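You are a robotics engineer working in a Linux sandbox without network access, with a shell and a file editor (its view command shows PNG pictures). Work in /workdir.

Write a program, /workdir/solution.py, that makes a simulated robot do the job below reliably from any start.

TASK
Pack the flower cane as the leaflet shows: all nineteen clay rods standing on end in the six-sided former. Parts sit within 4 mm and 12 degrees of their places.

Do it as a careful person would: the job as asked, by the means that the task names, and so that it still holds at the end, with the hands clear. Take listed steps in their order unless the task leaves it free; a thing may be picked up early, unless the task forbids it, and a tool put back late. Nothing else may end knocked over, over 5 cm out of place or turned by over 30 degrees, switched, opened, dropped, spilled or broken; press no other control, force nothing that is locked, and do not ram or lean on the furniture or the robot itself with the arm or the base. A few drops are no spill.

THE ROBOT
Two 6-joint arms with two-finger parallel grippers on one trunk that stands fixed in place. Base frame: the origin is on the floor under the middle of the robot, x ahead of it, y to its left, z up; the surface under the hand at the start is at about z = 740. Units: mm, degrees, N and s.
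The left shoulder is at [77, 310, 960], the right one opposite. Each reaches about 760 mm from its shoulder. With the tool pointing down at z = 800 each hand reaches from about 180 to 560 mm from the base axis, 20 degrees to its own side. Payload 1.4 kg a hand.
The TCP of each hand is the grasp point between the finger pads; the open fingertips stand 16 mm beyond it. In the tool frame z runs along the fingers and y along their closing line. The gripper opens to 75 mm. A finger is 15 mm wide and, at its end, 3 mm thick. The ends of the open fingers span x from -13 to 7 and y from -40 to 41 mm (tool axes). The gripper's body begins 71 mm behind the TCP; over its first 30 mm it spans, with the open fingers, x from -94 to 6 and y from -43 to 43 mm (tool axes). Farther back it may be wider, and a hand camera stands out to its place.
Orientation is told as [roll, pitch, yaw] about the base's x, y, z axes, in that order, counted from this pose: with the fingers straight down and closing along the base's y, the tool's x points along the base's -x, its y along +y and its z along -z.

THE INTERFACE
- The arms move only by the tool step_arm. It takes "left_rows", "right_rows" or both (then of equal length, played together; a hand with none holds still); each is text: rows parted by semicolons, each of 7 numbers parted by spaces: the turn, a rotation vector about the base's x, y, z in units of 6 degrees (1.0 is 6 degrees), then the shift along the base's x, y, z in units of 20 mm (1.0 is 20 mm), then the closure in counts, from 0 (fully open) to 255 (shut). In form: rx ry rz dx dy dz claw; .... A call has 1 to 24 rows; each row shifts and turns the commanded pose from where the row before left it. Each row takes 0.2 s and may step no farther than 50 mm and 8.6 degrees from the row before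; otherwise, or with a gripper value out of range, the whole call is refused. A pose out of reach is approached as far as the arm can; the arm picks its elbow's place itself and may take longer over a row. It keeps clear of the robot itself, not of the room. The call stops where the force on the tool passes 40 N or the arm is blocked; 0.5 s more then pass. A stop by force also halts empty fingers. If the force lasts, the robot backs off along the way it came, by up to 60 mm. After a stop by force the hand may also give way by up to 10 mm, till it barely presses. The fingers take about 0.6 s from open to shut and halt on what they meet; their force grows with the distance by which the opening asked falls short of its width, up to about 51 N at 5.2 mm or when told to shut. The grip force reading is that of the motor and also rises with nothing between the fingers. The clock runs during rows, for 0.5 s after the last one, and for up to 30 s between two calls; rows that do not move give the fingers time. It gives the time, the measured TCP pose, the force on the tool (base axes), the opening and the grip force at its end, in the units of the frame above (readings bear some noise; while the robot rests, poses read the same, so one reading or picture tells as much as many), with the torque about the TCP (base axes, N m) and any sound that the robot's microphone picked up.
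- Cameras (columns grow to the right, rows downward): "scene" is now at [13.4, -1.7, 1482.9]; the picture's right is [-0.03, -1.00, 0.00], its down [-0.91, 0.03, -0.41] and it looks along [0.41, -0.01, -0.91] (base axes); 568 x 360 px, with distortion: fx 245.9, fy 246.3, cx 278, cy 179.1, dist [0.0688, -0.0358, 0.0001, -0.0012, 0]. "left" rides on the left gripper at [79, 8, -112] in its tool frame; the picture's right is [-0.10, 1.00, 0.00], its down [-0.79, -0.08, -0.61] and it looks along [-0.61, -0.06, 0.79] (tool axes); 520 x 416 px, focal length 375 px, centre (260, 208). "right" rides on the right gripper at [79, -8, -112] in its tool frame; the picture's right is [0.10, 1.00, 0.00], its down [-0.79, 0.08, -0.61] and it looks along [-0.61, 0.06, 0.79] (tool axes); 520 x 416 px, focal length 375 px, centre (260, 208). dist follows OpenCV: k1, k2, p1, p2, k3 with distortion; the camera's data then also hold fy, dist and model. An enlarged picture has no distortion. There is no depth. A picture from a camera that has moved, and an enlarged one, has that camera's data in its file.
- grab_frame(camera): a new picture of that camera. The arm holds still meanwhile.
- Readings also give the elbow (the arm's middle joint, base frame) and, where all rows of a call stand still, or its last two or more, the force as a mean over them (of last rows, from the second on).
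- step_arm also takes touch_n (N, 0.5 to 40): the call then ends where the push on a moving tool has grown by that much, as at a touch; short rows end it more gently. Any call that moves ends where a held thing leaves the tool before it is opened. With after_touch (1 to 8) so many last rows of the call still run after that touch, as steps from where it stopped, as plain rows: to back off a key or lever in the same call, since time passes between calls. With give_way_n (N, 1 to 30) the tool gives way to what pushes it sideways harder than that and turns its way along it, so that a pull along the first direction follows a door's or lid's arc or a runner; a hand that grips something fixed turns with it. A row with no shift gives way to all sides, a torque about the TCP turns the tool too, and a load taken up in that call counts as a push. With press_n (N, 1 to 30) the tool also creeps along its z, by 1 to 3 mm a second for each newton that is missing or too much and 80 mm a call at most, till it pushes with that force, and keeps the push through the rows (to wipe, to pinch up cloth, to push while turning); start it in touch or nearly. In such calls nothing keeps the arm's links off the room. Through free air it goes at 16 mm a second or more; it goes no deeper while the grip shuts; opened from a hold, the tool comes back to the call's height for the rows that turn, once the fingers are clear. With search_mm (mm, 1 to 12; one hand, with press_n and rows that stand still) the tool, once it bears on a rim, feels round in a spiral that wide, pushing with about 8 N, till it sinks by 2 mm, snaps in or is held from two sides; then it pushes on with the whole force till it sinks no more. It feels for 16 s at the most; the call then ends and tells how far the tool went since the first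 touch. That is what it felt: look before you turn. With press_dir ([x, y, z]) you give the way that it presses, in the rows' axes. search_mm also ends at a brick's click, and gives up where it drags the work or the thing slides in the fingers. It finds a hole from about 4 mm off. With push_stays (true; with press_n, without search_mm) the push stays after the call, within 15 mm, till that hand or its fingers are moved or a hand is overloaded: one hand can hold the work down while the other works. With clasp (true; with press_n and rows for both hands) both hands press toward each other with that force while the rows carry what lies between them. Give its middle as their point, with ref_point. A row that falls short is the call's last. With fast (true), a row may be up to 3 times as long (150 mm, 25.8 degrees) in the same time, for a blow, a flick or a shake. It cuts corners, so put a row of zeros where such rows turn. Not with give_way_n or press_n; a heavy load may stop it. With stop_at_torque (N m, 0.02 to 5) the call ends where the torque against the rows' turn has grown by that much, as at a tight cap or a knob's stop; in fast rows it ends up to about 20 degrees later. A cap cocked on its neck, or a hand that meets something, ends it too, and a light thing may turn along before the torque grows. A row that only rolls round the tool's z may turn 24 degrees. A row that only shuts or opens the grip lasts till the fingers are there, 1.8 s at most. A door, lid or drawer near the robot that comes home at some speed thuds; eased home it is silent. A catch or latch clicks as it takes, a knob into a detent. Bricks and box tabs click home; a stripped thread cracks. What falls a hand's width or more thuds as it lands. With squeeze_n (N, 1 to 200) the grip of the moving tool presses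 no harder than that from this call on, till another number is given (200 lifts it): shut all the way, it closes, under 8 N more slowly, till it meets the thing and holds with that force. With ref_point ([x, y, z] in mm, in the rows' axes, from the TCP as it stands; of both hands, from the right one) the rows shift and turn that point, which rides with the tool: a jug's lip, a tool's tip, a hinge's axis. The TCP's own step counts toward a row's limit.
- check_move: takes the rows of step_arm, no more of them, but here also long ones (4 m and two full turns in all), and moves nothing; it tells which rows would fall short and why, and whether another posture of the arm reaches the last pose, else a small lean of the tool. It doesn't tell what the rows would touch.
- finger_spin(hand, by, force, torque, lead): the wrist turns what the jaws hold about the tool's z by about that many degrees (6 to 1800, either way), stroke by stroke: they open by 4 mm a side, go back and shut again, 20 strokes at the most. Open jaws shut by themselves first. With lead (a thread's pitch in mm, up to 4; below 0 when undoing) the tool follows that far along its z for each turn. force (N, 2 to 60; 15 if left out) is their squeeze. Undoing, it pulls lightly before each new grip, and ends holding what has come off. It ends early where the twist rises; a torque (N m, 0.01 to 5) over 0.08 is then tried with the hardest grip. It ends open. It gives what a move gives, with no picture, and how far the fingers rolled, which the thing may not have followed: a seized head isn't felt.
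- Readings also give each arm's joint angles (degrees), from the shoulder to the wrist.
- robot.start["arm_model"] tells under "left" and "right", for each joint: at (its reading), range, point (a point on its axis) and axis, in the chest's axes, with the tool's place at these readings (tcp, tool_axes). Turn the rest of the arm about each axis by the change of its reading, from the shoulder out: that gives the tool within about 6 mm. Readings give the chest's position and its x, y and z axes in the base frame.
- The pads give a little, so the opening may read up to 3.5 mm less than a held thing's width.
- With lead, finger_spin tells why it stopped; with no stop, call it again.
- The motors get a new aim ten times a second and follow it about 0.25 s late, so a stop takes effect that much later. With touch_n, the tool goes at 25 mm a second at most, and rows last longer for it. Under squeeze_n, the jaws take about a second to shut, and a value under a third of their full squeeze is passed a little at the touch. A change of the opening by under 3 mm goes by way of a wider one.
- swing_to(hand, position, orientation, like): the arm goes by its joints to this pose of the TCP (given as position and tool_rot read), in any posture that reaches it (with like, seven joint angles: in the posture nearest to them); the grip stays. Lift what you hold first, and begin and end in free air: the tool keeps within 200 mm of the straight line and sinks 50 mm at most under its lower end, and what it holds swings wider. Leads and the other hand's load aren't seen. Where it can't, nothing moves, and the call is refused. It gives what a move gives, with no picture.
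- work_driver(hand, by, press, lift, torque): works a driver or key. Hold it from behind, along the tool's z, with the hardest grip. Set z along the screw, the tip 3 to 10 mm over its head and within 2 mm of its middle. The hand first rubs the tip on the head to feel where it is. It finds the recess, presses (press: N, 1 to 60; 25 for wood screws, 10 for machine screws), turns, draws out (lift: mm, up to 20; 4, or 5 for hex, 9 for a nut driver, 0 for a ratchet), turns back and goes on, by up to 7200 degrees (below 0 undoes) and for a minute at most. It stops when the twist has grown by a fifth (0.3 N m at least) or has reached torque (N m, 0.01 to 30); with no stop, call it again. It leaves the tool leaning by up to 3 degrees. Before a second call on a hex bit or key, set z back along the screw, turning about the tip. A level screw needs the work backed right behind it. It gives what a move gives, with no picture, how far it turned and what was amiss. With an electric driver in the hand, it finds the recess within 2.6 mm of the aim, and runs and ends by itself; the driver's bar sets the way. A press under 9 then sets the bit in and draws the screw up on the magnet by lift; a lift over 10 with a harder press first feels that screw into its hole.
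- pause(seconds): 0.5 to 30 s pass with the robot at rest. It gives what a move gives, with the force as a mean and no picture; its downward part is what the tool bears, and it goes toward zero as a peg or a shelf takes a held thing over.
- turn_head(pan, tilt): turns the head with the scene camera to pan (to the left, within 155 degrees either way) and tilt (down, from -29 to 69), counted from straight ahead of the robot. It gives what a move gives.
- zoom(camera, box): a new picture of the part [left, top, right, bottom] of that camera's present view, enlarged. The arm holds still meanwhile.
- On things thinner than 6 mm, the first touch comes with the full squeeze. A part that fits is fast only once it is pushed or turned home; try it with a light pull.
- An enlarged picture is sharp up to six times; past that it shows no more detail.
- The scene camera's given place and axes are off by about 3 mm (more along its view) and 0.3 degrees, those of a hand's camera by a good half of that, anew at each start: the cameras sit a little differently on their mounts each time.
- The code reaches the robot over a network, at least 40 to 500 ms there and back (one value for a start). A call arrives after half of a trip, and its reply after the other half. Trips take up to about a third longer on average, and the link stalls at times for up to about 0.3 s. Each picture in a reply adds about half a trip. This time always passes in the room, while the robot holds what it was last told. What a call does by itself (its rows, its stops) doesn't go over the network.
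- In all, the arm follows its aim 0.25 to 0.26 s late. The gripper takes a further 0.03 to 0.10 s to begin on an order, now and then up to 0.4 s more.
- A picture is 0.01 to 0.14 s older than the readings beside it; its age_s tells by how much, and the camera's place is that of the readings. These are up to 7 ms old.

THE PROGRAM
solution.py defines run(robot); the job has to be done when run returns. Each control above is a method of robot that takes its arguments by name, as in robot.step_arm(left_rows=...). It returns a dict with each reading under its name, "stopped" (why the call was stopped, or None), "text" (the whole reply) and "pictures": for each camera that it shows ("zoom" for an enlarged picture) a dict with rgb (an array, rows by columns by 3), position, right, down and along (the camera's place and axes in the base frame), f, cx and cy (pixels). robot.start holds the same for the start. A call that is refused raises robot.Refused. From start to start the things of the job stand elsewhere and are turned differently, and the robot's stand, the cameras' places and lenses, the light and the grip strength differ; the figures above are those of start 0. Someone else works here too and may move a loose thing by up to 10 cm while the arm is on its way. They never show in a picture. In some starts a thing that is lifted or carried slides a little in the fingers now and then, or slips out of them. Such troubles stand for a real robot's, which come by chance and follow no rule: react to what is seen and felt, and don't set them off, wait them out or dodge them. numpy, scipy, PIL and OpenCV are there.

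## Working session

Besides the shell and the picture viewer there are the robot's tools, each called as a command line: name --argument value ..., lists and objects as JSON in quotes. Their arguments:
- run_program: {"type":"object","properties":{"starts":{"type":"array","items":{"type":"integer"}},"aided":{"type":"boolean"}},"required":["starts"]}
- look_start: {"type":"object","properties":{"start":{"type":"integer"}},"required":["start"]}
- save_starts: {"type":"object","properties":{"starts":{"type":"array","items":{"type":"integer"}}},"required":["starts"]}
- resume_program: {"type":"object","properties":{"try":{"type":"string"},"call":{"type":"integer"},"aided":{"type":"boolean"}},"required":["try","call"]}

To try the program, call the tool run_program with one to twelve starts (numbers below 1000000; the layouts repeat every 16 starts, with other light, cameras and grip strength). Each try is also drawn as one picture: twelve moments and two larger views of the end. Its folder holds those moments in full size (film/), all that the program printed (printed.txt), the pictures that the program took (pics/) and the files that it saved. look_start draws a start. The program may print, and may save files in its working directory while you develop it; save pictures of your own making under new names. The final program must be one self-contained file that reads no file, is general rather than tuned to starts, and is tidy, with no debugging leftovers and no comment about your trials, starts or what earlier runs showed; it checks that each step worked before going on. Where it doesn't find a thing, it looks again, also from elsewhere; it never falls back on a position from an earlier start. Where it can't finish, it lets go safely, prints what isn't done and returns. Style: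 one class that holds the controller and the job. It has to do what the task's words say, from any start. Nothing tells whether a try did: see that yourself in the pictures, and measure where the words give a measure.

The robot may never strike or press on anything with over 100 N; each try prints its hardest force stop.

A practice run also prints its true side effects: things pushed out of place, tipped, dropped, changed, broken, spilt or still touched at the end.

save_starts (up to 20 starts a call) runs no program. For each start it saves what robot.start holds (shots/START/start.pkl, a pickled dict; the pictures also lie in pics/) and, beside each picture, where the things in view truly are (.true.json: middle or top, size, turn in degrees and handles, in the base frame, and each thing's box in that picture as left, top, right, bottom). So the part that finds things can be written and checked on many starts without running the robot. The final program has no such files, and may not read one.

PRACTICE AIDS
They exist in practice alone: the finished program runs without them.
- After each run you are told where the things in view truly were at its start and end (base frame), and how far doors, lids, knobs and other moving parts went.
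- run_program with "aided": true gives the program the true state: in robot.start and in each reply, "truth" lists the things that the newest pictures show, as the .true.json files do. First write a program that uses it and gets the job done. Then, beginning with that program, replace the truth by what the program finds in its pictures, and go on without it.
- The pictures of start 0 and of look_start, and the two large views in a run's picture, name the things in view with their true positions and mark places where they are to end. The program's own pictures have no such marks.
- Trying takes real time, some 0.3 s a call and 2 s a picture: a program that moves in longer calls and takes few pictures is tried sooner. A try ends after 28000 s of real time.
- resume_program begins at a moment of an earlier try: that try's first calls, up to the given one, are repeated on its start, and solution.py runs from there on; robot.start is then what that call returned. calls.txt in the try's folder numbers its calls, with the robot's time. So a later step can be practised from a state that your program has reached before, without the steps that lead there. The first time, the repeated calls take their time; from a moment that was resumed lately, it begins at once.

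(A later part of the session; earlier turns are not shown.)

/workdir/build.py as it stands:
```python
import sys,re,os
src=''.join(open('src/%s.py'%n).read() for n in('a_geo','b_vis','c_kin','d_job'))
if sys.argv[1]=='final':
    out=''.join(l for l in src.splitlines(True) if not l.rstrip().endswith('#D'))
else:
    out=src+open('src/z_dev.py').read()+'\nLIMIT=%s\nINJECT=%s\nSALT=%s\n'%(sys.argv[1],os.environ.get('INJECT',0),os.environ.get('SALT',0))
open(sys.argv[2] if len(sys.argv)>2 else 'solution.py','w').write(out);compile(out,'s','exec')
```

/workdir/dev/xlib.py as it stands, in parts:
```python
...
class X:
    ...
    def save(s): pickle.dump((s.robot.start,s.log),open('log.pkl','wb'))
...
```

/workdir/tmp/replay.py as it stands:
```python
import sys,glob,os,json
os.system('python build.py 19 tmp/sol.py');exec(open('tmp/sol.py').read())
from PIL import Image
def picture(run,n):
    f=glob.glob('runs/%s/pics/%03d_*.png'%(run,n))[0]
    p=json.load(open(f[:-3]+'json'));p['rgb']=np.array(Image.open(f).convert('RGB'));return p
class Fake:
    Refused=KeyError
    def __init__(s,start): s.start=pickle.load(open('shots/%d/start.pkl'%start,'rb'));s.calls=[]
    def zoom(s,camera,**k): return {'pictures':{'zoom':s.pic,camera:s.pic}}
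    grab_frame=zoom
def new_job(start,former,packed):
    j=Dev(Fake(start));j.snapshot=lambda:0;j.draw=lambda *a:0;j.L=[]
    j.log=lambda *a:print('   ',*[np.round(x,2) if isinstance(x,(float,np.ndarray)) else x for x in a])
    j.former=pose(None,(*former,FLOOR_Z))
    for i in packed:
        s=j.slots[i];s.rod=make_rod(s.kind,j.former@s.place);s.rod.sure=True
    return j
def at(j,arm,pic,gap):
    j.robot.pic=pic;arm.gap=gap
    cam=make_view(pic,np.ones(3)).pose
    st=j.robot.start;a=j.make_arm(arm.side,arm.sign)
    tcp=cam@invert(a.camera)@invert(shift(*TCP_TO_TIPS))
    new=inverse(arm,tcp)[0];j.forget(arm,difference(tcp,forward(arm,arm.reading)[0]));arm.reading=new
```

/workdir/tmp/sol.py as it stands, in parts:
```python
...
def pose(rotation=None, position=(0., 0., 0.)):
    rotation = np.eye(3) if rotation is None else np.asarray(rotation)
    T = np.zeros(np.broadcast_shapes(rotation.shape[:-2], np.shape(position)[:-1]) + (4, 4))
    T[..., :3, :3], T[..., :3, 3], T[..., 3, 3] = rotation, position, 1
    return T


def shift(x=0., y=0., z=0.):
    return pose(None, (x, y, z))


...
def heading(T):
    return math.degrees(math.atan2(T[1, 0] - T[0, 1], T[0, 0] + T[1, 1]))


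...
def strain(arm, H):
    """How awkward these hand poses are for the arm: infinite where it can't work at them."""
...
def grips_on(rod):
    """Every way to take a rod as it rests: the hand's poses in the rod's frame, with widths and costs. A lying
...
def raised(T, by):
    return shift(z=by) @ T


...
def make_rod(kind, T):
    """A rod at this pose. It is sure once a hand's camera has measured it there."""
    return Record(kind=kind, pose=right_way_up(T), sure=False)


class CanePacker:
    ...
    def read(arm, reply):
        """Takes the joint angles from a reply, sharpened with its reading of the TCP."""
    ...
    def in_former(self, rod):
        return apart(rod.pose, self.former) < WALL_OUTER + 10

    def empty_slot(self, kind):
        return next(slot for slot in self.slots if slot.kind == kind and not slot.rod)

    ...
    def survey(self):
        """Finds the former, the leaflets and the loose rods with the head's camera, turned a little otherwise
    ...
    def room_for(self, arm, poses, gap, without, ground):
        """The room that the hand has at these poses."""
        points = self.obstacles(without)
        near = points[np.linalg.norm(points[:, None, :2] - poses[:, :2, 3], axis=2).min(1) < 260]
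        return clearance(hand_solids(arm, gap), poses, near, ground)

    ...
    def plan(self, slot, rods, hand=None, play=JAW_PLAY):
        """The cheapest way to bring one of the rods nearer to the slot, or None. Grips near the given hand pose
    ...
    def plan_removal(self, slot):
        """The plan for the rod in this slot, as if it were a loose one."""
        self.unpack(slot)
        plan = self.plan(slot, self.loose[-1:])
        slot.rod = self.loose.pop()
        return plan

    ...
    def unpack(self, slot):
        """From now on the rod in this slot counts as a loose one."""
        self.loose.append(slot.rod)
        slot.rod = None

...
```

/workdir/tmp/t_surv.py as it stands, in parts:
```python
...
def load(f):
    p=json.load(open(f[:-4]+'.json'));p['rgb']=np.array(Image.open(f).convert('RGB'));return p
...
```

```bash
cd /workdir; cat > tmp/t_499b.py <<'E'
exec(open('tmp/replay.py').read())
R='042_start499'
def state(packed=(0,1,5)):
    j=new_job(499,(565,-50),())
    pics=iter([374,375,376,377,378,379,380])
    j.robot.turn_head=lambda **k:0
    def nxt(camera,**k):
        p=picture(R,next(pics));return {'pictures':{'zoom':p,camera:p}}
    j.robot.zoom=j.robot.grab_frame=nxt
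    j.withdraw=lambda:0
    for i in packed:
        s=j.slots[i];s.rod=make_rod(s.kind,j.former@s.place);s.rod.sure=True
    leaf=make_rod('leaf',shift(z=1.2)@pickle.load(open('tmp/leaf499.pkl','rb')));leaf.sure=True
    j.loose.append(leaf)
    j.survey()
    return j,leaf
if __name__=='__main__':
    j,leaf=state()
    print([(r.kind,r.pose[:3,3].round()) for r in j.loose])
    t=time.time()
    print('leaf',j.plan(j.empty_slot('leaf'),[leaf]),time.time()-t)
    for arm in j.arms:
        g=grips_on(leaf);P=leaf.pose@g.poses
        st=np.maximum(strain(arm,P),strain(arm,raised(P,45)))
        k=np.flatnonzero(np.isfinite(st))
        room=np.array([min(j.room_for(arm,P[[i]],g.widths[i],leaf,748)[0],j.room_for(arm,P[[i]],g.widths[i]+9,leaf,748)[0]) for i in k])
        print(arm.side,len(k),np.sort(room)[::-1][:10], st[k][np.argsort(-room)][:10], g.widths[k][np.argsort(-room)][:10])
    for i in (0,1,5):
        s=j.slots[i]
        print(heading(s.place),j.plan_removal(s))
        rod=s.rod
        for arm in j.arms:
            g=grips_on(rod);P=rod.pose@g.poses
            st=np.maximum(strain(arm,P),strain(arm,raised(P,45)))
            k=np.flatnonzero(np.isfinite(st))
            room=np.array([min(j.room_for(arm,P[[i]],g.widths[i],rod,748)[0],j.room_for(arm,P[[i]],g.widths[i]+9,rod,748)[0]) for i in k])
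            print('  ',arm.side,len(k),np.sort(room)[::-1][:10], st[k][np.argsort(-room)][:10])
E
time python tmp/t_499b.py
```

```text
    survey [565. -50.] 0.0 16 37 [('leaf', array([576.45, -38.41, 759.84]))]
[('leaf', array([576., -38., 760.])), ('filler', array([412., -79., 757.])), ('filler', array([411.,   0., 757.])), ('filler', array([409.,  79., 757.])), ('leaf', array([ 381., -449.,  763.])), ('leaf', array([512., 261., 763.])), ('leaf', array([511., 320., 763.])), ('leaf', array([ 477., -364.,  763.])), ('leaf', array([587., 263., 763.])), ('petal', array([591.,  91., 763.])), ('petal', array([515., 146., 763.])), ('petal', array([513., 202., 763.])), ('petal', array([589., 148., 763.])), ('petal', array([516.,  89., 763.])), ('petal', array([588., 204., 763.])), ('centre', array([612., 326., 763.]))]
leaf None 2.5233662128448486
left 19 [-7.63 -7.8  -7.8  -8.06 -8.16 -8.49 -8.49 -8.49 -8.49 -8.75] [1.91 1.26 5.62 3.32 0.55 2.34 0.01 0.28 0.01 0.06] [20.47 20.47 20.47 20.47 20.47 20.47 20.47 20.47 20.47 20.47]
right 6 [-3.15 -3.38 -3.61 -3.72 -4.03 -8.63] [2.23 0.32 0.07 0.09 0.11 0.14] [35.05 35.05 35.05 35.05 35.05 35.05]
29.999999999999996 None
   left 3 [ -1.87 -13.14 -15.67] [2.9  0.79 0.22]
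   right 5 [-2.61 -2.65 -2.65 -2.65 -2.65] [2.75 0.36 0.   0.   0.  ]
    plan filler 90 right [565.  -12.5 765. ] cost 38.4 width 14.4 play 15 False tilt 40
90.0 namespace(arm=namespace(side='right', sign=-1, shoulder=array([  60., -300.,  960.]), claw=0, held=None, failures=[], errors=array([0.  , 0.  , 0.  , 0.  , 0.  , 0.  , 0.  , 0.  , 0.  , 0.  , 0.18, 0.08, 0.02, 0.01, 0.09, 0.06, 0.  , 0.  , 0.  , 0.  , 0.  , 0.  , 0.  , 0.  , 0.  , 0.  , 0.  , 0.  , 0.  , 0.  , 0.  ]), spread=array([[ 1.44,  0.  ,  0.  ,  0.  ,  0.  ,  0.  ,  0.  ,  0.  ,  0.  ,  0.  ,  0.  ,  0.  ,  0.  ,  0.  ,  0.  ,  0.  ,  0.  ,  0.  ,  0.  ,  0.  ,  0.  ,  0.  ,  0.  ,  0.  ,  0.  ,  0.  ,  0.  ,  0.  ,  0.  ,  0.  ,
         0.  ],
       [ 0.  ,  1.44,  0.  ,  0.  ,  0.  ,  0.  ,  0.  ,  0.  ,  0.  ,  0.  ,  0.  ,  0.  ,  0.  ,  0.  ,  0.  ,  0.  ,  0.  ,  0.  ,  0.  ,  0.  ,  0.  ,  0.  ,  0.  ,  0.  ,  0.  ,  0.  ,  0.  ,  0.  ,  0.  ,  0.  ,
         0.  ],
       [ 0.  ,  0.  ,  2.25,  0.  ,  0.  ,  0.  ,  0.  ,  0.  ,  0.  ,  0.  ,  0.  ,  0.  ,  0.  ,  0.  ,  0.  ,  0.  ,  0.  ,  0.  ,  0.  ,  0.  ,  0.  ,  0.  ,  0.  ,  0.  ,  0.  ,  0.  ,  0.  ,  0.  ,  0.  ,  0.  ,
         0.  ],
       [ 0.  ,  0.  ,  0.  ,  4.  ,  0.  ,  0.  ,  0.  ,  0.  ,  0.  ,  0.  ,  0.  ,  0.  ,  0.  ,  0.  ,  0.  ,  0.  ,  0.  ,  0.  ,  0.  ,  0.  ,  0.  ,  0.  ,  0.  ,  0.  ,  0.  ,  0.  ,  0.  ,  0.  ,  0.  ,  0.  ,
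         0.  ],
       [ 0.  ,  0.  ,  0.  ,  0.  ,  4.  ,  0.  ,  0.  ,  0.  ,  0.  ,  0.  ,  0.  ,  0.  ,  0.  ,  0.  ,  0.  ,  0.  ,  0.  ,  0.  ,  0.  ,  0.  ,  0.  ,  0.  ,  0.  ,  0.  ,  0.  ,  0.  ,  0.  ,  0.  ,  0.  ,  0.  ,
         0.  ],
       [ 0.  ,  0.  ,  0.  ,  0.  ,  0.  ,  6.25,  0.  ,  0.  ,  0.  ,  0.  ,  0.  ,  0.  ,  0.  ,  0.  ,  0.  ,  0.  ,  0.  ,  0.  ,  0.  ,  0.  ,  0.  ,  0.  ,  0.  ,  0.  ,  0.  ,  0.  ,  0.  ,  0.  ,  0.  ,  0.  ,
         0.  ],
       [ 0.  ,  0.  ,  0.  ,  0.  ,  0.  ,  0.  ,  1.  ,  0.  ,  0.  ,  0.  ,  0.  ,  0.  ,  0.  ,  0.  ,  0.  ,  0.  ,  0.  ,  0.  ,  0.  ,  0.  ,  0.  ,  0.  ,  0.  ,  0.  ,  0.  ,  0.  ,  0.  ,  0.  ,  0.  ,  0.  ,
         0.  ],
       [ 0.  ,  0.  ,  0.  ,  0.  ,  0.  ,  0.  ,  0.  ,  1.  ,  0.  ,  0.  ,  0.  ,  0.  ,  0.  ,  0.  ,  0.  ,  0.  ,  0.  ,  0.  ,  0.  ,  0.  ,  0.  ,  0.  ,  0.  ,  0.  ,  0.  ,  0.  ,  0.  ,  0.  ,  0.  ,  0.  ,
         0.  ],
       [ 0.  ,  0.  ,  0.  ,  0.  ,  0.  ,  0.  ,  0.  ,  0.  ,  9.  ,  0.  ,  0.  ,  0.  ,  0.  ,  0.  ,  0.  ,  0.  ,  0.  ,  0.  ,  0.  ,  0.  ,  0.  ,  0.  ,  0.  ,  0.  ,  0.  ,  0.  ,  0.  ,  0.  ,  0.  ,  0.  ,
         0.  ],
       [ 0.  ,  0.  ,  0.  ,  0.  ,  0.  ,  0.  ,  0.  ,  0.  ,  0.  ,  9.  ,  0.  ,  0.  ,  0.  ,  0.  ,  0.  ,  0.  ,  0.  ,  0.  ,  0.  ,  0.  ,  0.  ,  0.  ,  0.  ,  0.  ,  0.  ,  0.  ,  0.  ,  0.  ,  0.  ,  0.  ,
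         0.  ],
       [ 0.  ,  0.  ,  0.  ,  0.  ,  0.  ,  0.  ,  0.  ,  0.  ,  0.  ,  0.  ,  0.  ,  0.  ,  0.  ,  0.  ,  0.  ,  0.  ,  0.  ,  0.  ,  0.  ,  0.  ,  0.  ,  0.  ,  0.  ,  0.  ,  0.  ,  0.  ,  0.  ,  0.  ,  0.  ,  0.  ,
         0.  ],
       [ 0.  ,  0.  ,  0.  ,  0.  ,  0.  ,  0.  ,  0.  ,  0.  ,  0.  ,  0.  ,  0.  ,  0.  ,  0.  ,  0.  ,  0.  ,  0.  ,  0.  ,  0.  ,  0.  ,  0.  ,  0.  ,  0.  ,  0.  ,  0.  ,  0.  ,  0.  ,  0.  ,  0.  ,  0.  ,  0.  ,
         0.  ],
       [ 0.  ,  0.  ,  0.  ,  0.  ,  0.  ,  0.  ,  0.  ,  0.  ,  0.  ,  0.  ,  0.  ,  0.  ,  0.  ,  0.  ,  0.  ,  0.  ,  0.  ,  0.  ,  0.  ,  0.  ,  0.  ,  0.  ,  0.  ,  0.  ,  0.  ,  0.  ,  0.  ,  0.  ,  0.  ,  0.  ,
         0.  ],
       [ 0.  ,  0.  ,  0.  ,  0.  ,  0.  ,  0.  ,  0.  ,  0.  ,  0.  ,  0.  ,  0.  ,  0.  ,  0.  ,  0.  ,  0.  ,  0.  ,  0.  ,  0.  ,  0.  ,  0.  ,  0.  ,  0.  ,  0.  ,  0.  ,  0.  ,  0.  ,  0.  ,  0.  ,  0.  ,  0.  ,
         0.  ],
       [ 0.  ,  0.  ,  0.  ,  0.  ,  0.  ,  0.  ,  0.  ,  0.  ,  0.  ,  0.  ,  0.  ,  0.  ,  0.  ,  0.  ,  0.  ,  0.  ,  0.  ,  0.  ,  0.  ,  0.  ,  0.  ,  0.  ,  0.  ,  0.  ,  0.  ,  0.  ,  0.  ,  0.  ,  0.  ,  0.  ,
         0.  ],
       [ 0.  ,  0.  ,  0.  ,  0.  ,  0.  ,  0.  ,  0.  ,  0.  ,  0.  ,  0.  ,  0.  ,  0.  ,  0.  ,  0.  ,  0.  ,  0.  ,  0.  ,  0.  ,  0.  ,  0.  ,  0.  ,  0.  ,  0.  ,  0.  ,  0.  ,  0.  ,  0.  ,  0.  ,  0.  ,  0.  ,
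         0.  ],
       [ 0.  ,  0.  ,  0.  ,  0.  ,  0.  ,  0.  ,  0.  ,  0.  ,  0.  ,  0.  ,  0.  ,  0.  ,  0.  ,  0.  ,  0.  ,  0.  , 81.  ,  0.  ,  0.  ,  0.  ,  0.  ,  0.  ,  0.  ,  0.  ,  0.  ,  0.  ,  0.  ,  0.  ,  0.  ,  0.  ,
         0.  ],
       [ 0.  ,  0.  ,  0.  ,  0.  ,  0.  ,  0.  ,  0.  ,  0.  ,  0.  ,  0.  ,  0.  ,  0.  ,  0.  ,  0.  ,  0.  ,  0.  ,  0.  , 81.  ,  0.  ,  0.  ,  0.  ,  0.  ,  0.  ,  0.  ,  0.  ,  0.  ,  0.  ,  0.  ,  0.  ,  0.  ,
         0.  ],
       [ 0.  ,  0.  ,  0.  ,  0.  ,  0.  ,  0.  ,  0.  ,  0.  ,  0.  ,  0.  ,  0.  ,  0.  ,  0.  ,  0.  ,  0.  ,  0.  ,  0.  ,  0.  ,  9.  ,  0.  ,  0.  ,  0.  ,  0.  ,  0.  ,  0.  ,  0.  ,  0.  ,  0.  ,  0.  ,  0.  ,
         0.  ],
       [ 0.  ,  0.  ,  0.  ,  0.  ,  0.  ,  0.  ,  0.  ,  0.  ,  0.  ,  0.  ,  0.  ,  0.  ,  0.  ,  0.  ,  0.  ,  0.  ,  0.  ,  0.  ,  0.  ,  9.  ,  0.  ,  0.  ,  0.  ,  0.  ,  0.  ,  0.  ,  0.  ,  0.  ,  0.  ,  0.  ,
         0.  ],
       [ 0.  ,  0.  ,  0.  ,  0.  ,  0.  ,  0.  ,  0.  ,  0.  ,  0.  ,  0.  ,  0.  ,  0.  ,  0.  ,  0.  ,  0.  ,  0.  ,  0.  ,  0.  ,  0.  ,  0.  ,  9.  ,  0.  ,  0.  ,  0.  ,  0.  ,  0.  ,  0.  ,  0.  ,  0.  ,  0.  ,
         0.  ],
       [ 0.  ,  0.  ,  0.  ,  0.  ,  0.  ,  0.  ,  0.  ,  0.  ,  0.  ,  0.  ,  0.  ,  0.  ,  0.  ,  0.  ,  0.  ,  0.  ,  0.  ,  0.  ,  0.  ,  0.  ,  0.  ,  9.  ,  0.  ,  0.  ,  0.  ,  0.  ,  0.  ,  0.  ,  0.  ,  0.  ,
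         0.  ],
       [ 0.  ,  0.  ,  0.  ,  0.  ,  0.  ,  0.  ,  0.  ,  0.  ,  0.  ,  0.  ,  0.  ,  0.  ,  0.  ,  0.  ,  0.  ,  0.  ,  0.  ,  0.  ,  0.  ,  0.  ,  0.  ,  0.  ,  2.25,  0.  ,  0.  ,  0.  ,  0.  ,  0.  ,  0.  ,  0.  ,
         0.  ],
       [ 0.  ,  0.  ,  0.  ,  0.  ,  0.  ,  0.  ,  0.  ,  0.  ,  0.  ,  0.  ,  0.  ,  0.  ,  0.  ,  0.  ,  0.  ,  0.  ,  0.  ,  0.  ,  0.  ,  0.  ,  0.  ,  0.  ,  0.  ,  2.25,  0.  ,  0.  ,  0.  ,  0.  ,  0.  ,  0.  ,
         0.  ],
       [ 0.  ,  0.  ,  0.  ,  0.  ,  0.  ,  0.  ,  0.  ,  0.  ,  0.  ,  0.  ,  0.  ,  0.  ,  0.  ,  0.  ,  0.  ,  0.  ,  0.  ,  0.  ,  0.  ,  0.  ,  0.  ,  0.  ,  0.  ,  0.  ,  2.25,  0.  ,  0.  ,  0.  ,  0.  ,  0.  ,
         0.  ],
       [ 0.  ,  0.  ,  0.  ,  0.  ,  0.  ,  0.  ,  0.  ,  0.  ,  0.  ,  0.  ,  0.  ,  0.  ,  0.  ,  0.  ,  0.  ,  0.  ,  0.  ,  0.  ,  0.  ,  0.  ,  0.  ,  0.  ,  0.  ,  0.  ,  0.  ,  2.25,  0.  ,  0.  ,  0.  ,  0.  ,
         0.  ],
       [ 0.  ,  0.  ,  0.  ,  0.  ,  0.  ,  0.  ,  0.  ,  0.  ,  0.  ,  0.  ,  0.  ,  0.  ,  0.  ,  0.  ,  0.  ,  0.  ,  0.  ,  0.  ,  0.  ,  0.  ,  0.  ,  0.  ,  0.  ,  0.  ,  0.  ,  0.  ,  2.25,  0.  ,  0.  ,  0.  ,
         0.  ],
       [ 0.  ,  0.  ,  0.  ,  0.  ,  0.  ,  0.  ,  0.  ,  0.  ,  0.  ,  0.  ,  0.  ,  0.  ,  0.  ,  0.  ,  0.  ,  0.  ,  0.  ,  0.  ,  0.  ,  0.  ,  0.  ,  0.  ,  0.  ,  0.  ,  0.  ,  0.  ,  0.  ,  2.25,  0.  ,  0.  ,
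         0.  ],
       [ 0.  ,  0.  ,  0.  ,  0.  ,  0.  ,  0.  ,  0.  ,  0.  ,  0.  ,  0.  ,  0.  ,  0.  ,  0.  ,  0.  ,  0.  ,  0.  ,  0.  ,  0.  ,  0.  ,  0.  ,  0.  ,  0.  ,  0.  ,  0.  ,  0.  ,  0.  ,  0.  ,  0.  ,  0.09,  0.  ,
         0.  ],
       [ 0.  ,  0.  ,  0.  ,  0.  ,  0.  ,  0.  ,  0.  ,  0.  ,  0.  ,  0.  ,  0.  ,  0.  ,  0.  ,  0.  ,  0.  ,  0.  ,  0.  ,  0.  ,  0.  ,  0.  ,  0.  ,  0.  ,  0.  ,  0.  ,  0.  ,  0.  ,  0.  ,  0.  ,  0.  ,  0.09,
         0.  ],
       [ 0.  ,  0.  ,  0.  ,  0.  ,  0.  ,  0.  ,  0.  ,  0.  ,  0.  ,  0.  ,  0.  ,  0.  ,  0.  ,  0.  ,  0.  ,  0.  ,  0.  ,  0.  ,  0.  ,  0.  ,  0.  ,  0.  ,  0.  ,  0.  ,  0.  ,  0.  ,  0.  ,  0.  ,  0.  ,  0.  ,
         0.09]]), lag=array([[ 0.54,  1.27,  0.76,  0.62,  0.74,  0.6 ],
       [-0.56, -1.68, -1.  , -0.67, -0.8 , -0.61]]), wound=array([0., 0., 0., 0., 0., 0.]), gains=array([1., 1., 1.]), parked=False, calibrated=False, reading=array([ 33.68,  19.85,  -4.66, -15.49,   0.63, -33.04]), gap=75.0, upthrust=0.6, command=array([ 33.68,  19.85,  -4.66, -15.49,   0.63, -33.04]), camera=array([[   0.1 ,   -0.79,   -0.61,   78.19],
       [   1.  ,    0.08,    0.06,   -8.65],
       [   0.  ,   -0.61,    0.79, -126.87],
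       [   0.  ,    0.  ,    0.  ,    1.  ]])), rod=namespace(kind='filler', pose=array([[  0. ,  -1. ,   0. , 565. ],
       [  1. ,   0. ,   0. , -12.5],
       [  0. ,   0. ,   1. , 765. ],
       [  0. ,   0. ,   0. ,   1. ]]), sure=True), grip=array([[ 0.  ,  1.  ,  0.  ,  0.  ],
       [ 0.77,  0.  , -0.64, -3.97],
       [-0.64,  0.  , -0.77,  9.54],
       [ 0.  ,  0.  ,  0.  ,  1.  ]]), width=np.float64(14.42), gap=np.float64(29.42), direct=False)
   left 9 [  1.82   1.35   0.86  -2.3   -2.98  -6.76 -11.78 -20.11 -20.88] [3.48 0.9  0.19 8.24 6.69 0.22 5.73 0.26 3.46]
   right 11 [ 2.16  1.82  1.35  0.86 -2.65 -2.65 -2.98 -3.5  -5.52 -7.63] [4.44 1.15 0.17 0.16 4.88 3.04 6.69 5.42 4.77 0.2 ]
    plan filler -30 right [597.48 -68.75 765.  ] cost 37.5 width 14.4 play 15 False tilt 45
-30.00000000000003 namespace(arm=namespace(side='right', sign=-1, shoulder=array([  60., -300.,  960.]), claw=0, held=None, failures=[], errors=array([0.  , 0.  , 0.  , 0.  , 0.  , 0.  , 0.  , 0.  , 0.  , 0.  , 0.18, 0.08, 0.02, 0.01, 0.09, 0.06, 0.  , 0.  , 0.  , 0.  , 0.  , 0.  , 0.  , 0.  , 0.  , 0.  , 0.  , 0.  , 0.  , 0.  , 0.  ]), spread=array([[ 1.44,  0.  ,  0.  ,  0.  ,  0.  ,  0.  ,  0.  ,  0.  ,  0.  ,  0.  ,  0.  ,  0.  ,  0.  ,  0.  ,  0.  ,  0.  ,  0.  ,  0.  ,  0.  ,  0.  ,  0.  ,  0.  ,  0.  ,  0.  ,  0.  ,  0.  ,  0.  ,  0.  ,  0.  ,  0.  ,
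         0.  ],
       [ 0.  ,  1.44,  0.  ,  0.  ,  0.  ,  0.  ,  0.  ,  0.  ,  0.  ,  0.  ,  0.  ,  0.  ,  0.  ,  0.  ,  0.  ,  0.  ,  0.  ,  0.  ,  0.  ,  0.  ,  0.  ,  0.  ,  0.  ,  0.  ,  0.  ,  0.  ,  0.  ,  0.  ,  0.  ,  0.  ,
         0.  ],
       [ 0.  ,  0.  ,  2.25,  0.  ,  0.  ,  0.  ,  0.  ,  0.  ,  0.  ,  0.  ,  0.  ,  0.  ,  0.  ,  0.  ,  0.  ,  0.  ,  0.  ,  0.  ,  0.  ,  0.  ,  0.  ,  0.  ,  0.  ,  0.  ,  0.  ,  0.  ,  0.  ,  0.  ,  0.  ,  0.  ,
         0.  ],
       [ 0.  ,  0.  ,  0.  ,  4.  ,  0.  ,  0.  ,  0.  ,  0.  ,  0.  ,  0.  ,  0.  ,  0.  ,  0.  ,  0.  ,  0.  ,  0.  ,  0.  ,  0.  ,  0.  ,  0.  ,  0.  ,  0.  ,  0.  ,  0.  ,  0.  ,  0.  ,  0.  ,  0.  ,  0.  ,  0.  ,
         0.  ],
       [ 0.  ,  0.  ,  0.  ,  0.  ,  4.  ,  0.  ,  0.  ,  0.  ,  0.  ,  0.  ,  0.  ,  0.  ,  0.  ,  0.  ,  0.  ,  0.  ,  0.  ,  0.  ,  0.  ,  0.  ,  0.  ,  0.  ,  0.  ,  0.  ,  0.  ,  0.  ,  0.  ,  0.  ,  0.  ,  0.  ,
         0.  ],
       [ 0.  ,  0.  ,  0.  ,  0.  ,  0.  ,  6.25,  0.  ,  0.  ,  0.  ,  0.  ,  0.  ,  0.  ,  0.  ,  0.  ,  0.  ,  0.  ,  0.  ,  0.  ,  0.  ,  0.  ,  0.  ,  0.  ,  0.  ,  0.  ,  0.  ,  0.  ,  0.  ,  0.  ,  0.  ,  0.  ,
         0.  ],
       [ 0.  ,  0.  ,  0.  ,  0.  ,  0.  ,  0.  ,  1.  ,  0.  ,  0.  ,  0.  ,  0.  ,  0.  ,  0.  ,  0.  ,  0.  ,  0.  ,  0.  ,  0.  ,  0.  ,  0.  ,  0.  ,  0.  ,  0.  ,  0.  ,  0.  ,  0.  ,  0.  ,  0.  ,  0.  ,  0.  ,
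         0.  ],
       [ 0.  ,  0.  ,  0.  ,  0.  ,  0.  ,  0.  ,  0.  ,  1.  ,  0.  ,  0.  ,  0.  ,  0.  ,  0.  ,  0.  ,  0.  ,  0.  ,  0.  ,  0.  ,  0.  ,  0.  ,  0.  ,  0.  ,  0.  ,  0.  ,  0.  ,  0.  ,  0.  ,  0.  ,  0.  ,  0.  ,
         0.  ],
       [ 0.  ,  0.  ,  0.  ,  0.  ,  0.  ,  0.  ,  0.  ,  0.  ,  9.  ,  0.  ,  0.  ,  0.  ,  0.  ,  0.  ,  0.  ,  0.  ,  0.  ,  0.  ,  0.  ,  0.  ,  0.  ,  0.  ,  0.  ,  0.  ,  0.  ,  0.  ,  0.  ,  0.  ,  0.  ,  0.  ,
         0.  ],
       [ 0.  ,  0.  ,  0.  ,  0.  ,  0.  ,  0.  ,  0.  ,  0.  ,  0.  ,  9.  ,  0.  ,  0.  ,  0.  ,  0.  ,  0.  ,  0.  ,  0.  ,  0.  ,  0.  ,  0.  ,  0.  ,  0.  ,  0.  ,  0.  ,  0.  ,  0.  ,  0.  ,  0.  ,  0.  ,  0.  ,
         0.  ],
       [ 0.  ,  0.  ,  0.  ,  0.  ,  0.  ,  0.  ,  0.  ,  0.  ,  0.  ,  0.  ,  0.  ,  0.  ,  0.  ,  0.  ,  0.  ,  0.  ,  0.  ,  0.  ,  0.  ,  0.  ,  0.  ,  0.  ,  0.  ,  0.  ,  0.  ,  0.  ,  0.  ,  0.  ,  0.  ,  0.  ,
         0.  ],
       [ 0.  ,  0.  ,  0.  ,  0.  ,  0.  ,  0.  ,  0.  ,  0.  ,  0.  ,  0.  ,  0.  ,  0.  ,  0.  ,  0.  ,  0.  ,  0.  ,  0.  ,  0.  ,  0.  ,  0.  ,  0.  ,  0.  ,  0.  ,  0.  ,  0.  ,  0.  ,  0.  ,  0.  ,  0.  ,  0.  ,
         0.  ],
       [ 0.  ,  0.  ,  0.  ,  0.  ,  0.  ,  0.  ,  0.  ,  0.  ,  0.  ,  0.  ,  0.  ,  0.  ,  0.  ,  0.  ,  0.  ,  0.  ,  0.  ,  0.  ,  0.  ,  0.  ,  0.  ,  0.  ,  0.  ,  0.  ,  0.  ,  0.  ,  0.  ,  0.  ,  0.  ,  0.  ,
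         0.  ],
       [ 0.  ,  0.  ,  0.  ,  0.  ,  0.  ,  0.  ,  0.  ,  0.  ,  0.  ,  0.  ,  0.  ,  0.  ,  0.  ,  0.  ,  0.  ,  0.  ,  0.  ,  0.  ,  0.  ,  0.  ,  0.  ,  0.  ,  0.  ,  0.  ,  0.  ,  0.  ,  0.  ,  0.  ,  0.  ,  0.  ,
         0.  ],
       [ 0.  ,  0.  ,  0.  ,  0.  ,  0.  ,  0.  ,  0.  ,  0.  ,  0.  ,  0.  ,  0.  ,  0.  ,  0.  ,  0.  ,  0.  ,  0.  ,  0.  ,  0.  ,  0.  ,  0.  ,  0.  ,  0.  ,  0.  ,  0.  ,  0.  ,  0.  ,  0.  ,  0.  ,  0.  ,  0.  ,
         0.  ],
       [ 0.  ,  0.  ,  0.  ,  0.  ,  0.  ,  0.  ,  0.  ,  0.  ,  0.  ,  0.  ,  0.  ,  0.  ,  0.  ,  0.  ,  0.  ,  0.  ,  0.  ,  0.  ,  0.  ,  0.  ,  0.  ,  0.  ,  0.  ,  0.  ,  0.  ,  0.  ,  0.  ,  0.  ,  0.  ,  0.  ,
         0.  ],
       [ 0.  ,  0.  ,  0.  ,  0.  ,  0.  ,  0.  ,  0.  ,  0.  ,  0.  ,  0.  ,  0.  ,  0.  ,  0.  ,  0.  ,  0.  ,  0.  , 81.  ,  0.  ,  0.  ,  0.  ,  0.  ,  0.  ,  0.  ,  0.  ,  0.  ,  0.  ,  0.  ,  0.  ,  0.  ,  0.  ,
         0.  ],
       [ 0.  ,  0.  ,  0.  ,  0.  ,  0.  ,  0.  ,  0.  ,  0.  ,  0.  ,  0.  ,  0.  ,  0.  ,  0.  ,  0.  ,  0.  ,  0.  ,  0.  , 81.  ,  0.  ,  0.  ,  0.  ,  0.  ,  0.  ,  0.  ,  0.  ,  0.  ,  0.  ,  0.  ,  0.  ,  0.  ,
         0.  ],
       [ 0.  ,  0.  ,  0.  ,  0.  ,  0.  ,  0.  ,  0.  ,  0.  ,  0.  ,  0.  ,  0.  ,  0.  ,  0.  ,  0.  ,  0.  ,  0.  ,  0.  ,  0.  ,  9.  ,  0.  ,  0.  ,  0.  ,  0.  ,  0.  ,  0.  ,  0.  ,  0.  ,  0.  ,  0.  ,  0.  ,
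         0.  ],
       [ 0.  ,  0.  ,  0.  ,  0.  ,  0.  ,  0.  ,  0.  ,  0.  ,  0.  ,  0.  ,  0.  ,  0.  ,  0.  ,  0.  ,  0.  ,  0.  ,  0.  ,  0.  ,  0.  ,  9.  ,  0.  ,  0.  ,  0.  ,  0.  ,  0.  ,  0.  ,  0.  ,  0.  ,  0.  ,  0.  ,
         0.  ],
       [ 0.  ,  0.  ,  0.  ,  0.  ,  0.  ,  0.  ,  0.  ,  0.  ,  0.  ,  0.  ,  0.  ,  0.  ,  0.  ,  0.  ,  0.  ,  0.  ,  0.  ,  0.  ,  0.  ,  0.  ,  9.  ,  0.  ,  0.  ,  0.  ,  0.  ,  0.  ,  0.  ,  0.  ,  0.  ,  0.  ,
         0.  ],
       [ 0.  ,  0.  ,  0.  ,  0.  ,  0.  ,  0.  ,  0.  ,  0.  ,  0.  ,  0.  ,  0.  ,  0.  ,  0.  ,  0.  ,  0.  ,  0.  ,  0.  ,  0.  ,  0.  ,  0.  ,  0.  ,  9.  ,  0.  ,  0.  ,  0.  ,  0.  ,  0.  ,  0.  ,  0.  ,  0.  ,
         0.  ],
       [ 0.  ,  0.  ,  0.  ,  0.  ,  0.  ,  0.  ,  0.  ,  0.  ,  0.  ,  0.  ,  0.  ,  0.  ,  0.  ,  0.  ,  0.  ,  0.  ,  0.  ,  0.  ,  0.  ,  0.  ,  0.  ,  0.  ,  2.25,  0.  ,  0.  ,  0.  ,  0.  ,  0.  ,  0.  ,  0.  ,
         0.  ],
       [ 0.  ,  0.  ,  0.  ,  0.  ,  0.  ,  0.  ,  0.  ,  0.  ,  0.  ,  0.  ,  0.  ,  0.  ,  0.  ,  0.  ,  0.  ,  0.  ,  0.  ,  0.  ,  0.  ,  0.  ,  0.  ,  0.  ,  0.  ,  2.25,  0.  ,  0.  ,  0.  ,  0.  ,  0.  ,  0.  ,
         0.  ],
       [ 0.  ,  0.  ,  0.  ,  0.  ,  0.  ,  0.  ,  0.  ,  0.  ,  0.  ,  0.  ,  0.  ,  0.  ,  0.  ,  0.  ,  0.  ,  0.  ,  0.  ,  0.  ,  0.  ,  0.  ,  0.  ,  0.  ,  0.  ,  0.  ,  2.25,  0.  ,  0.  ,  0.  ,  0.  ,  0.  ,
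         0.  ],
       [ 0.  ,  0.  ,  0.  ,  0.  ,  0.  ,  0.  ,  0.  ,  0.  ,  0.  ,  0.  ,  0.  ,  0.  ,  0.  ,  0.  ,  0.  ,  0.  ,  0.  ,  0.  ,  0.  ,  0.  ,  0.  ,  0.  ,  0.  ,  0.  ,  0.  ,  2.25,  0.  ,  0.  ,  0.  ,  0.  ,
         0.  ],
       [ 0.  ,  0.  ,  0.  ,  0.  ,  0.  ,  0.  ,  0.  ,  0.  ,  0.  ,  0.  ,  0.  ,  0.  ,  0.  ,  0.  ,  0.  ,  0.  ,  0.  ,  0.  ,  0.  ,  0.  ,  0.  ,  0.  ,  0.  ,  0.  ,  0.  ,  0.  ,  2.25,  0.  ,  0.  ,  0.  ,
         0.  ],
       [ 0.  ,  0.  ,  0.  ,  0.  ,  0.  ,  0.  ,  0.  ,  0.  ,  0.  ,  0.  ,  0.  ,  0.  ,  0.  ,  0.  ,  0.  ,  0.  ,  0.  ,  0.  ,  0.  ,  0.  ,  0.  ,  0.  ,  0.  ,  0.  ,  0.  ,  0.  ,  0.  ,  2.25,  0.  ,  0.  ,
         0.  ],
       [ 0.  ,  0.  ,  0.  ,  0.  ,  0.  ,  0.  ,  0.  ,  0.  ,  0.  ,  0.  ,  0.  ,  0.  ,  0.  ,  0.  ,  0.  ,  0.  ,  0.  ,  0.  ,  0.  ,  0.  ,  0.  ,  0.  ,  0.  ,  0.  ,  0.  ,  0.  ,  0.  ,  0.  ,  0.09,  0.  ,
         0.  ],
       [ 0.  ,  0.  ,  0.  ,  0.  ,  0.  ,  0.  ,  0.  ,  0.  ,  0.  ,  0.  ,  0.  ,  0.  ,  0.  ,  0.  ,  0.  ,  0.  ,  0.  ,  0.  ,  0.  ,  0.  ,  0.  ,  0.  ,  0.  ,  0.  ,  0.  ,  0.  ,  0.  ,  0.  ,  0.  ,  0.09,
         0.  ],
       [ 0.  ,  0.  ,  0.  ,  0.  ,  0.  ,  0.  ,  0.  ,  0.  ,  0.  ,  0.  ,  0.  ,  0.  ,  0.  ,  0.  ,  0.  ,  0.  ,  0.  ,  0.  ,  0.  ,  0.  ,  0.  ,  0.  ,  0.  ,  0.  ,  0.  ,  0.  ,  0.  ,  0.  ,  0.  ,  0.  ,
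         0.09]]), lag=array([[ 0.54,  1.27,  0.76,  0.62,  0.74,  0.6 ],
       [-0.56, -1.68, -1.  , -0.67, -0.8 , -0.61]]), wound=array([0., 0., 0., 0., 0., 0.]), gains=array([1., 1., 1.]), parked=False, calibrated=False, reading=array([ 33.68,  19.85,  -4.66, -15.49,   0.63, -33.04]), gap=75.0, upthrust=0.6, command=array([ 33.68,  19.85,  -4.66, -15.49,   0.63, -33.04]), camera=array([[   0.1 ,   -0.79,   -0.61,   78.19],
       [   1.  ,    0.08,    0.06,   -8.65],
       [   0.  ,   -0.61,    0.79, -126.87],
       [   0.  ,    0.  ,    0.  ,    1.  ]])), rod=namespace(kind='filler', pose=array([[  0.87,   0.5 ,   0.  , 597.48],
       [ -0.5 ,   0.87,   0.  , -68.75],
       [  0.  ,   0.  ,   1.  , 765.  ],
       [  0.  ,   0.  ,   0.  ,   1.  ]]), sure=True), grip=array([[-0.  , -1.  ,  0.  ,  0.  ],
       [-0.71, -0.  ,  0.71,  4.5 ],
       [-0.71,  0.  , -0.71,  9.89],
       [ 0.  ,  0.  ,  0.  ,  1.  ]]), width=np.float64(14.419999999999959), gap=np.float64(29.41999999999996), direct=False)
   left 3 [-2.65 -2.65 -2.65] [5.25 1.37 0.14]
   right 8 [ 6.5   6.29  5.63  5.35  4.53 -2.65 -2.65 -2.65] [0.79 0.24 0.28 2.87 0.34 3.74 1.89 1.02]
real	0m6.870s
user	0m6.883s
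sys	0m0.215s
```

```bash
cd /workdir; sed -n 345,400p runs/042_start499/calls.txt | cut -c1-170; grep -c . runs/042_start499/calls.txt; sort runs/042_start499/printed.txt | uniq -c
```

```text
345 779.0 s zoom
346 779.1 s zoom
347 779.2 s zoom
348 779.4 s zoom
349 794.6 s turn_head
350 794.8 s grab_frame
351 795.0 s zoom
352 795.1 s zoom
353 795.2 s zoom
354 795.3 s zoom
355 795.5 s zoom
356 795.6 s zoom
357 811.7 s turn_head
358 811.8 s grab_frame
359 811.9 s zoom
360 812.0 s zoom
361 812.1 s zoom
362 812.3 s zoom
363 812.4 s zoom
364 812.5 s zoom
365 828.2 s turn_head
366 828.3 s grab_frame
367 828.4 s zoom
368 828.5 s zoom
369 828.6 s zoom
370 828.8 s zoom
371 828.9 s zoom
372 829.0 s zoom
373 844.1 s turn_head
374 844.2 s grab_frame
375 844.3 s zoom
376 844.4 s zoom
377 844.6 s zoom
378 844.7 s zoom
379 844.8 s zoom
380 844.9 s zoom
381 858.4 s turn_head
382 858.4 s grab_frame
383 858.5 s zoom
384 858.7 s zoom
385 858.8 s zoom
386 858.9 s zoom
387 859.0 s zoom
388 859.1 s zoom
389 871.9 s turn_head
390 872.0 s grab_frame
391 872.1 s zoom
392 872.2 s zoom
393 872.4 s zoom
394 872.5 s zoom
395 872.6 s zoom
396 872.7 s zoom
397 885.8 s turn_head
398 885.9 s grab_frame
399 886.0 s zoom
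400 886.1 s zoom
556
      1 Not done: 6 x filler not packed; 6 x leaf not packed; 6 x petal not packed; 1 x centre not packed.
     30 Setback: no leaf rod can be taken.
```

```bash
cd /workdir; sed -n 250,330p runs/042_start499/calls.txt | awk '{printf "%s:%s:%s ", $1,$2,$4}'; echo; ls runs/042_start499/pics | grep png | awk -F_ '$1>=340 && $1<=376' | tr '\n' ' '; python - <<'E'
from PIL import Image, ImageDraw
import glob,os
ns=[346,348,353,361,363,375]
W,H=600,480
im=Image.new('RGB',(W*3,H*2))
for i,n in enumerate(ns):
    f=glob.glob('runs/042_start499/pics/%d_*.png'%n)[0]
    p=Image.open(f).convert('RGB').resize((W,H));ImageDraw.Draw(p).text((5,5),os.path.basename(f),fill=(255,0,0));im.paste(p,((i%3)*W,(i//3)*H))
im.save('tmp/a.png')
E
```

```text
250:515.5:step_arm 251:515.6:zoom 252:522.5:step_arm 253:524.5:step_arm 254:529.9:step_arm 255:532.9:step_arm 256:533.0:zoom 257:537.2:step_arm 258:537.3:grab_frame 259:537.4:zoom 260:548.2:step_arm 261:548.2:grab_frame 262:557.5:step_arm 263:557.5:grab_frame 264:560.1:swing_to 265:563.7:step_arm 266:566.7:step_arm 267:567.5:step_arm 268:570.1:step_arm 269:573.3:step_arm 270:573.4:zoom 271:578.7:step_arm 272:578.8:grab_frame 273:583.0:step_arm 274:585.9:step_arm 275:586.6:step_arm 276:588.1:step_arm 277:591.3:step_arm 278:601.6:step_arm 279:604.0:step_arm 280:609.4:step_arm 281:612.0:step_arm 282:612.1:grab_frame 283:619.5:step_arm 284:619.6:grab_frame 285:620.8:swing_to 286:624.0:step_arm 287:627.4:step_arm 288:628.2:step_arm 289:630.6:step_arm 290:633.8:step_arm 291:633.9:zoom 292:638.9:step_arm 293:639.0:grab_frame 294:642.6:step_arm 295:645.4:step_arm 296:646.2:step_arm 297:647.8:step_arm 298:651.0:step_arm 299:663.3:step_arm 300:663.4:grab_frame 301:668.1:step_arm 302:668.2:grab_frame 303:678.9:step_arm 304:681.9:step_arm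 305:687.3:step_arm 306:690.9:step_arm 307:691.0:grab_frame 308:692.3:swing_to 309:695.8:step_arm 310:699.1:step_arm 311:699.9:step_arm 312:702.1:step_arm 313:705.3:step_arm 314:705.4:zoom 315:710.3:step_arm 316:710.4:grab_frame 317:714.5:step_arm 318:717.4:step_arm 319:718.1:step_arm 320:719.5:step_arm 321:722.9:step_arm 322:738.1:step_arm 323:743.5:step_arm 324:744.9:step_arm 325:746.1:turn_head 326:746.2:grab_frame 327:746.3:zoom 328:746.4:zoom 329:746.5:zoom 330:746.7:zoom 
346_right.png 348_right.png 353_left.png 361_zoom.png 363_left.png 374_scene.png 375_zoom.png 376_zoom.png 
```

View /workdir/tmp/a.png

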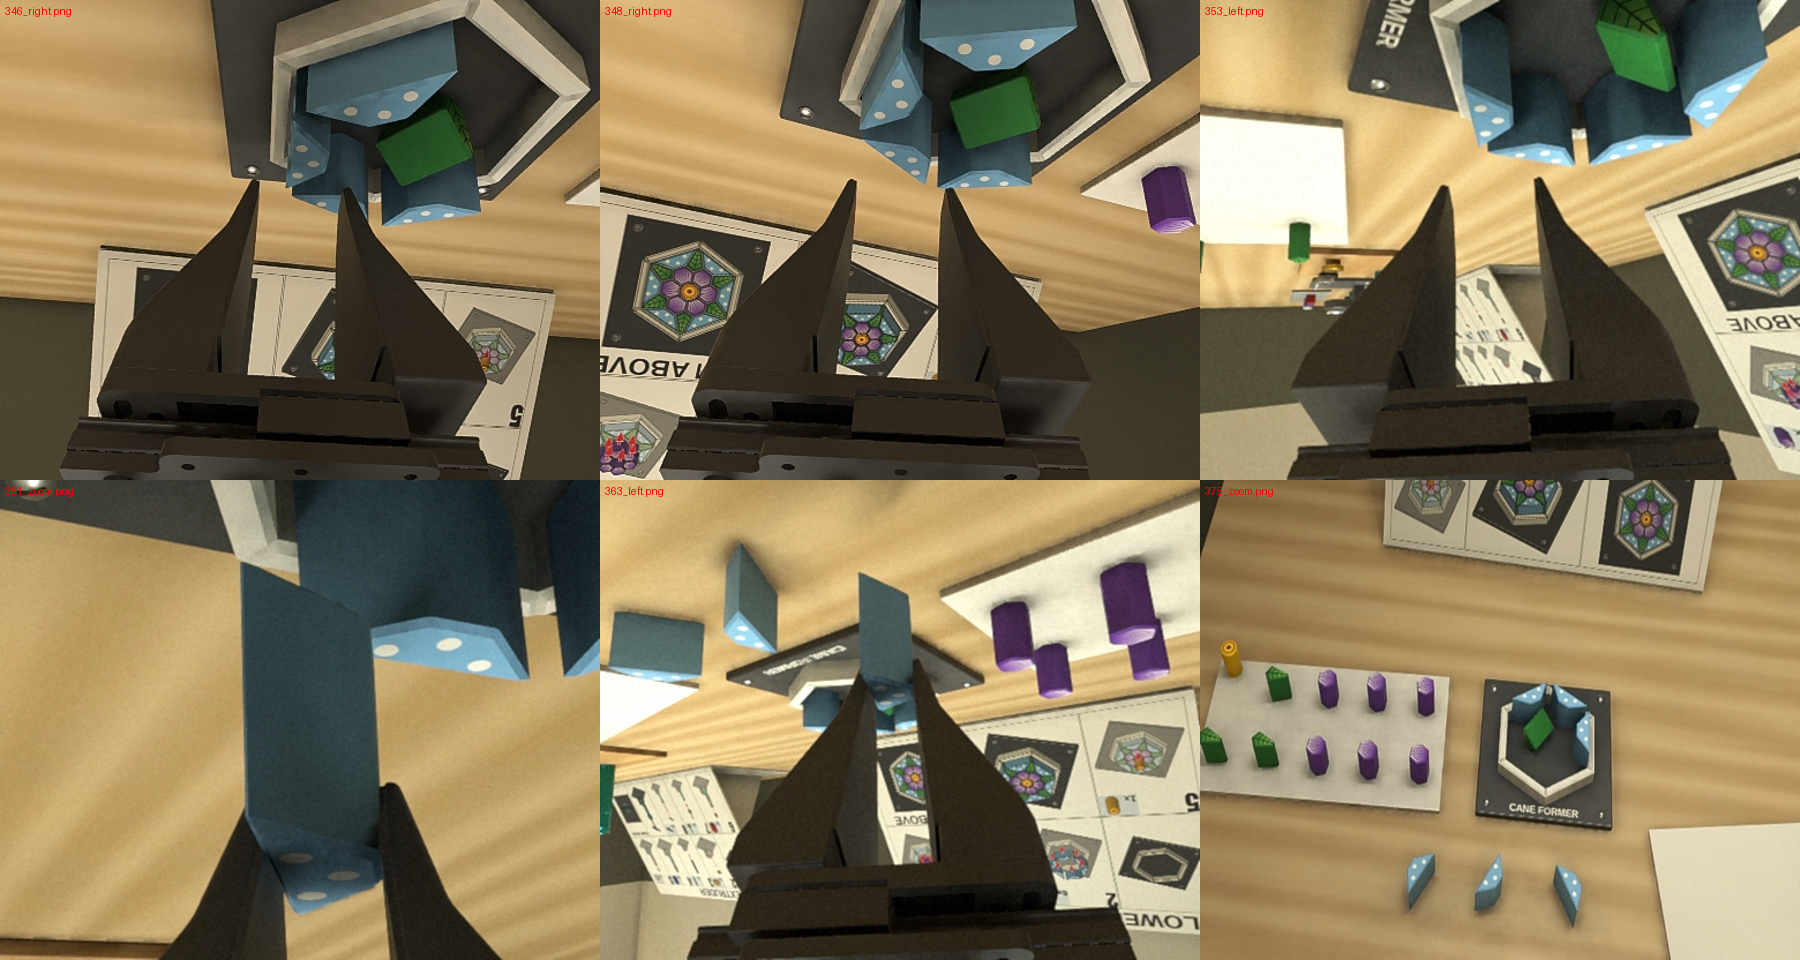

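```bash
cd /workdir; cat > tmp/t_499c.py <<'E'
exec(open('tmp/t_499b.py').read().split("if __name__")[0])
j,leaf=state((0,4,5))
for i in (0,4,5): j.unpack(j.slots[i])
for arm in j.arms: arm.parked=True
for rod in [r for r in j.loose if j.in_former(r)]:
    print(rod.kind,rod.pose[:3,3].round(),bool(j.plan(j.empty_slot(rod.kind),[rod])))
    for arm in j.arms:
        g=grips_on(rod);P=rod.pose@g.poses
        st=np.maximum(strain(arm,P),strain(arm,raised(P,45)))
        k=np.flatnonzero(np.isfinite(st))
        room=np.array([min(j.room_for(arm,P[[i]],g.widths[i],rod,748)[0],j.room_for(arm,P[[i]],g.widths[i]+9,rod,748)[0]) for i in k])
        print('  ',arm.side,len(k),np.sort(room)[::-1][:6], st[k][np.argsort(-room)][:6], np.degrees(np.arcsin(-P[k][np.argsort(-room)][:6,2,0])))
print(np.array(j.spots)[:,:2].round().tolist())
E
time python tmp/t_499c.py; grep -n "def level_spots" -A22 src/b_vis.py
```

```text
    survey [565. -50.] 0.0 16 37 [('leaf', array([576.45, -38.41, 759.84]))]
leaf [576. -38. 760.] False
   left 19 [ 0.58  0.37 -1.44 -1.49 -2.23 -2.64] [0.28 2.34 0.01 0.55 0.01 0.06] [40. 35. 45. 40. 45. 45.]
   right 6 [-3.1  -3.38 -3.61 -3.72 -4.03 -8.63] [2.23 0.32 0.07 0.09 0.11 0.14] [30. 35. 40. 45. 50. 55.]
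filler [597. -31. 765.] False
   left 3 [ -1.87 -13.14 -15.67] [2.9  0.79 0.22] [45. 50. 55.]
   right 5 [-2.61 -2.65 -2.65 -2.65 -2.65] [2.75 0.36 0.   0.   0.  ] [35. 40. 45. 50. 55.]
    plan filler 30 right [565.  -87.5 765. ] cost 36.7 width 14.4 play 15 False tilt 30
filler [565. -88. 765.] True
   left 2 [ -6.85 -19.7 ] [3.74 1.44] [50. 55.]
   right 20 [6.7  6.5  6.21 5.69 5.35 3.45] [1.2  0.08 0.08 5.31 0.06 0.1 ] [25. 40. 30. 20. 35. 45.]
    plan filler 30 right [597.48 -68.75 765.  ] cost 38.0 width 14.4 play 15 False tilt 45
filler [597. -69. 765.] True
   left 3 [-2.65 -2.65 -2.65] [5.25 1.37 0.14] [45. 50. 55.]
   right 8 [ 6.5   5.35  5.21  3.84  2.17 -2.65] [0.79 2.87 0.24 0.28 0.34 3.74] [40. 35. 45. 50. 55. 45.]
[[290.0, -280.0], [290.0, -240.0], [290.0, -200.0], [290.0, -160.0], [290.0, -120.0], [290.0, -80.0], [290.0, -40.0], [290.0, 0.0], [290.0, 40.0], [290.0, 80.0], [290.0, 120.0], [290.0, 160.0], [290.0, 200.0], [290.0, 240.0], [290.0, 280.0], [330.0, -120.0], [330.0, -80.0], [330.0, -40.0], [330.0, 0.0], [330.0, 40.0], [330.0, 80.0], [330.0, 120.0], [330.0, 160.0], [330.0, 200.0], [330.0, 240.0], [330.0, 280.0], [370.0, -120.0], [370.0, -40.0], [370.0, 120.0], [370.0, 160.0], [370.0, 200.0], [370.0, 240.0], [370.0, 280.0], [410.0, 160.0], [410.0, 200.0], [410.0, 240.0], [410.0, 280.0]]
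469:def level_spots(view, former):
470-    """Places on the bare table between the arms where a rod can be stood."""
471-    spots = []
472-    for x, y in itertools.product(range(210, 480, 40), range(-280, 281, 40)):
473-        disc = np.vstack([at_height(regular(r, 16) + [x, y], TABLE_Z) for r in (6, 18, 30, 40)])
474-        clear = np.abs(carry(invert(former), np.array([x, y, FLOOR_Z]))).max() > PLATE + 45
475-        if clear and is_wood(sample(view.image, shows(view, disc)[None])).all():
476-            spots.append(np.array([x, y, TABLE_Z]))
477-    return spots
real	0m7.661s
user	0m7.615s
sys	0m0.225s
```

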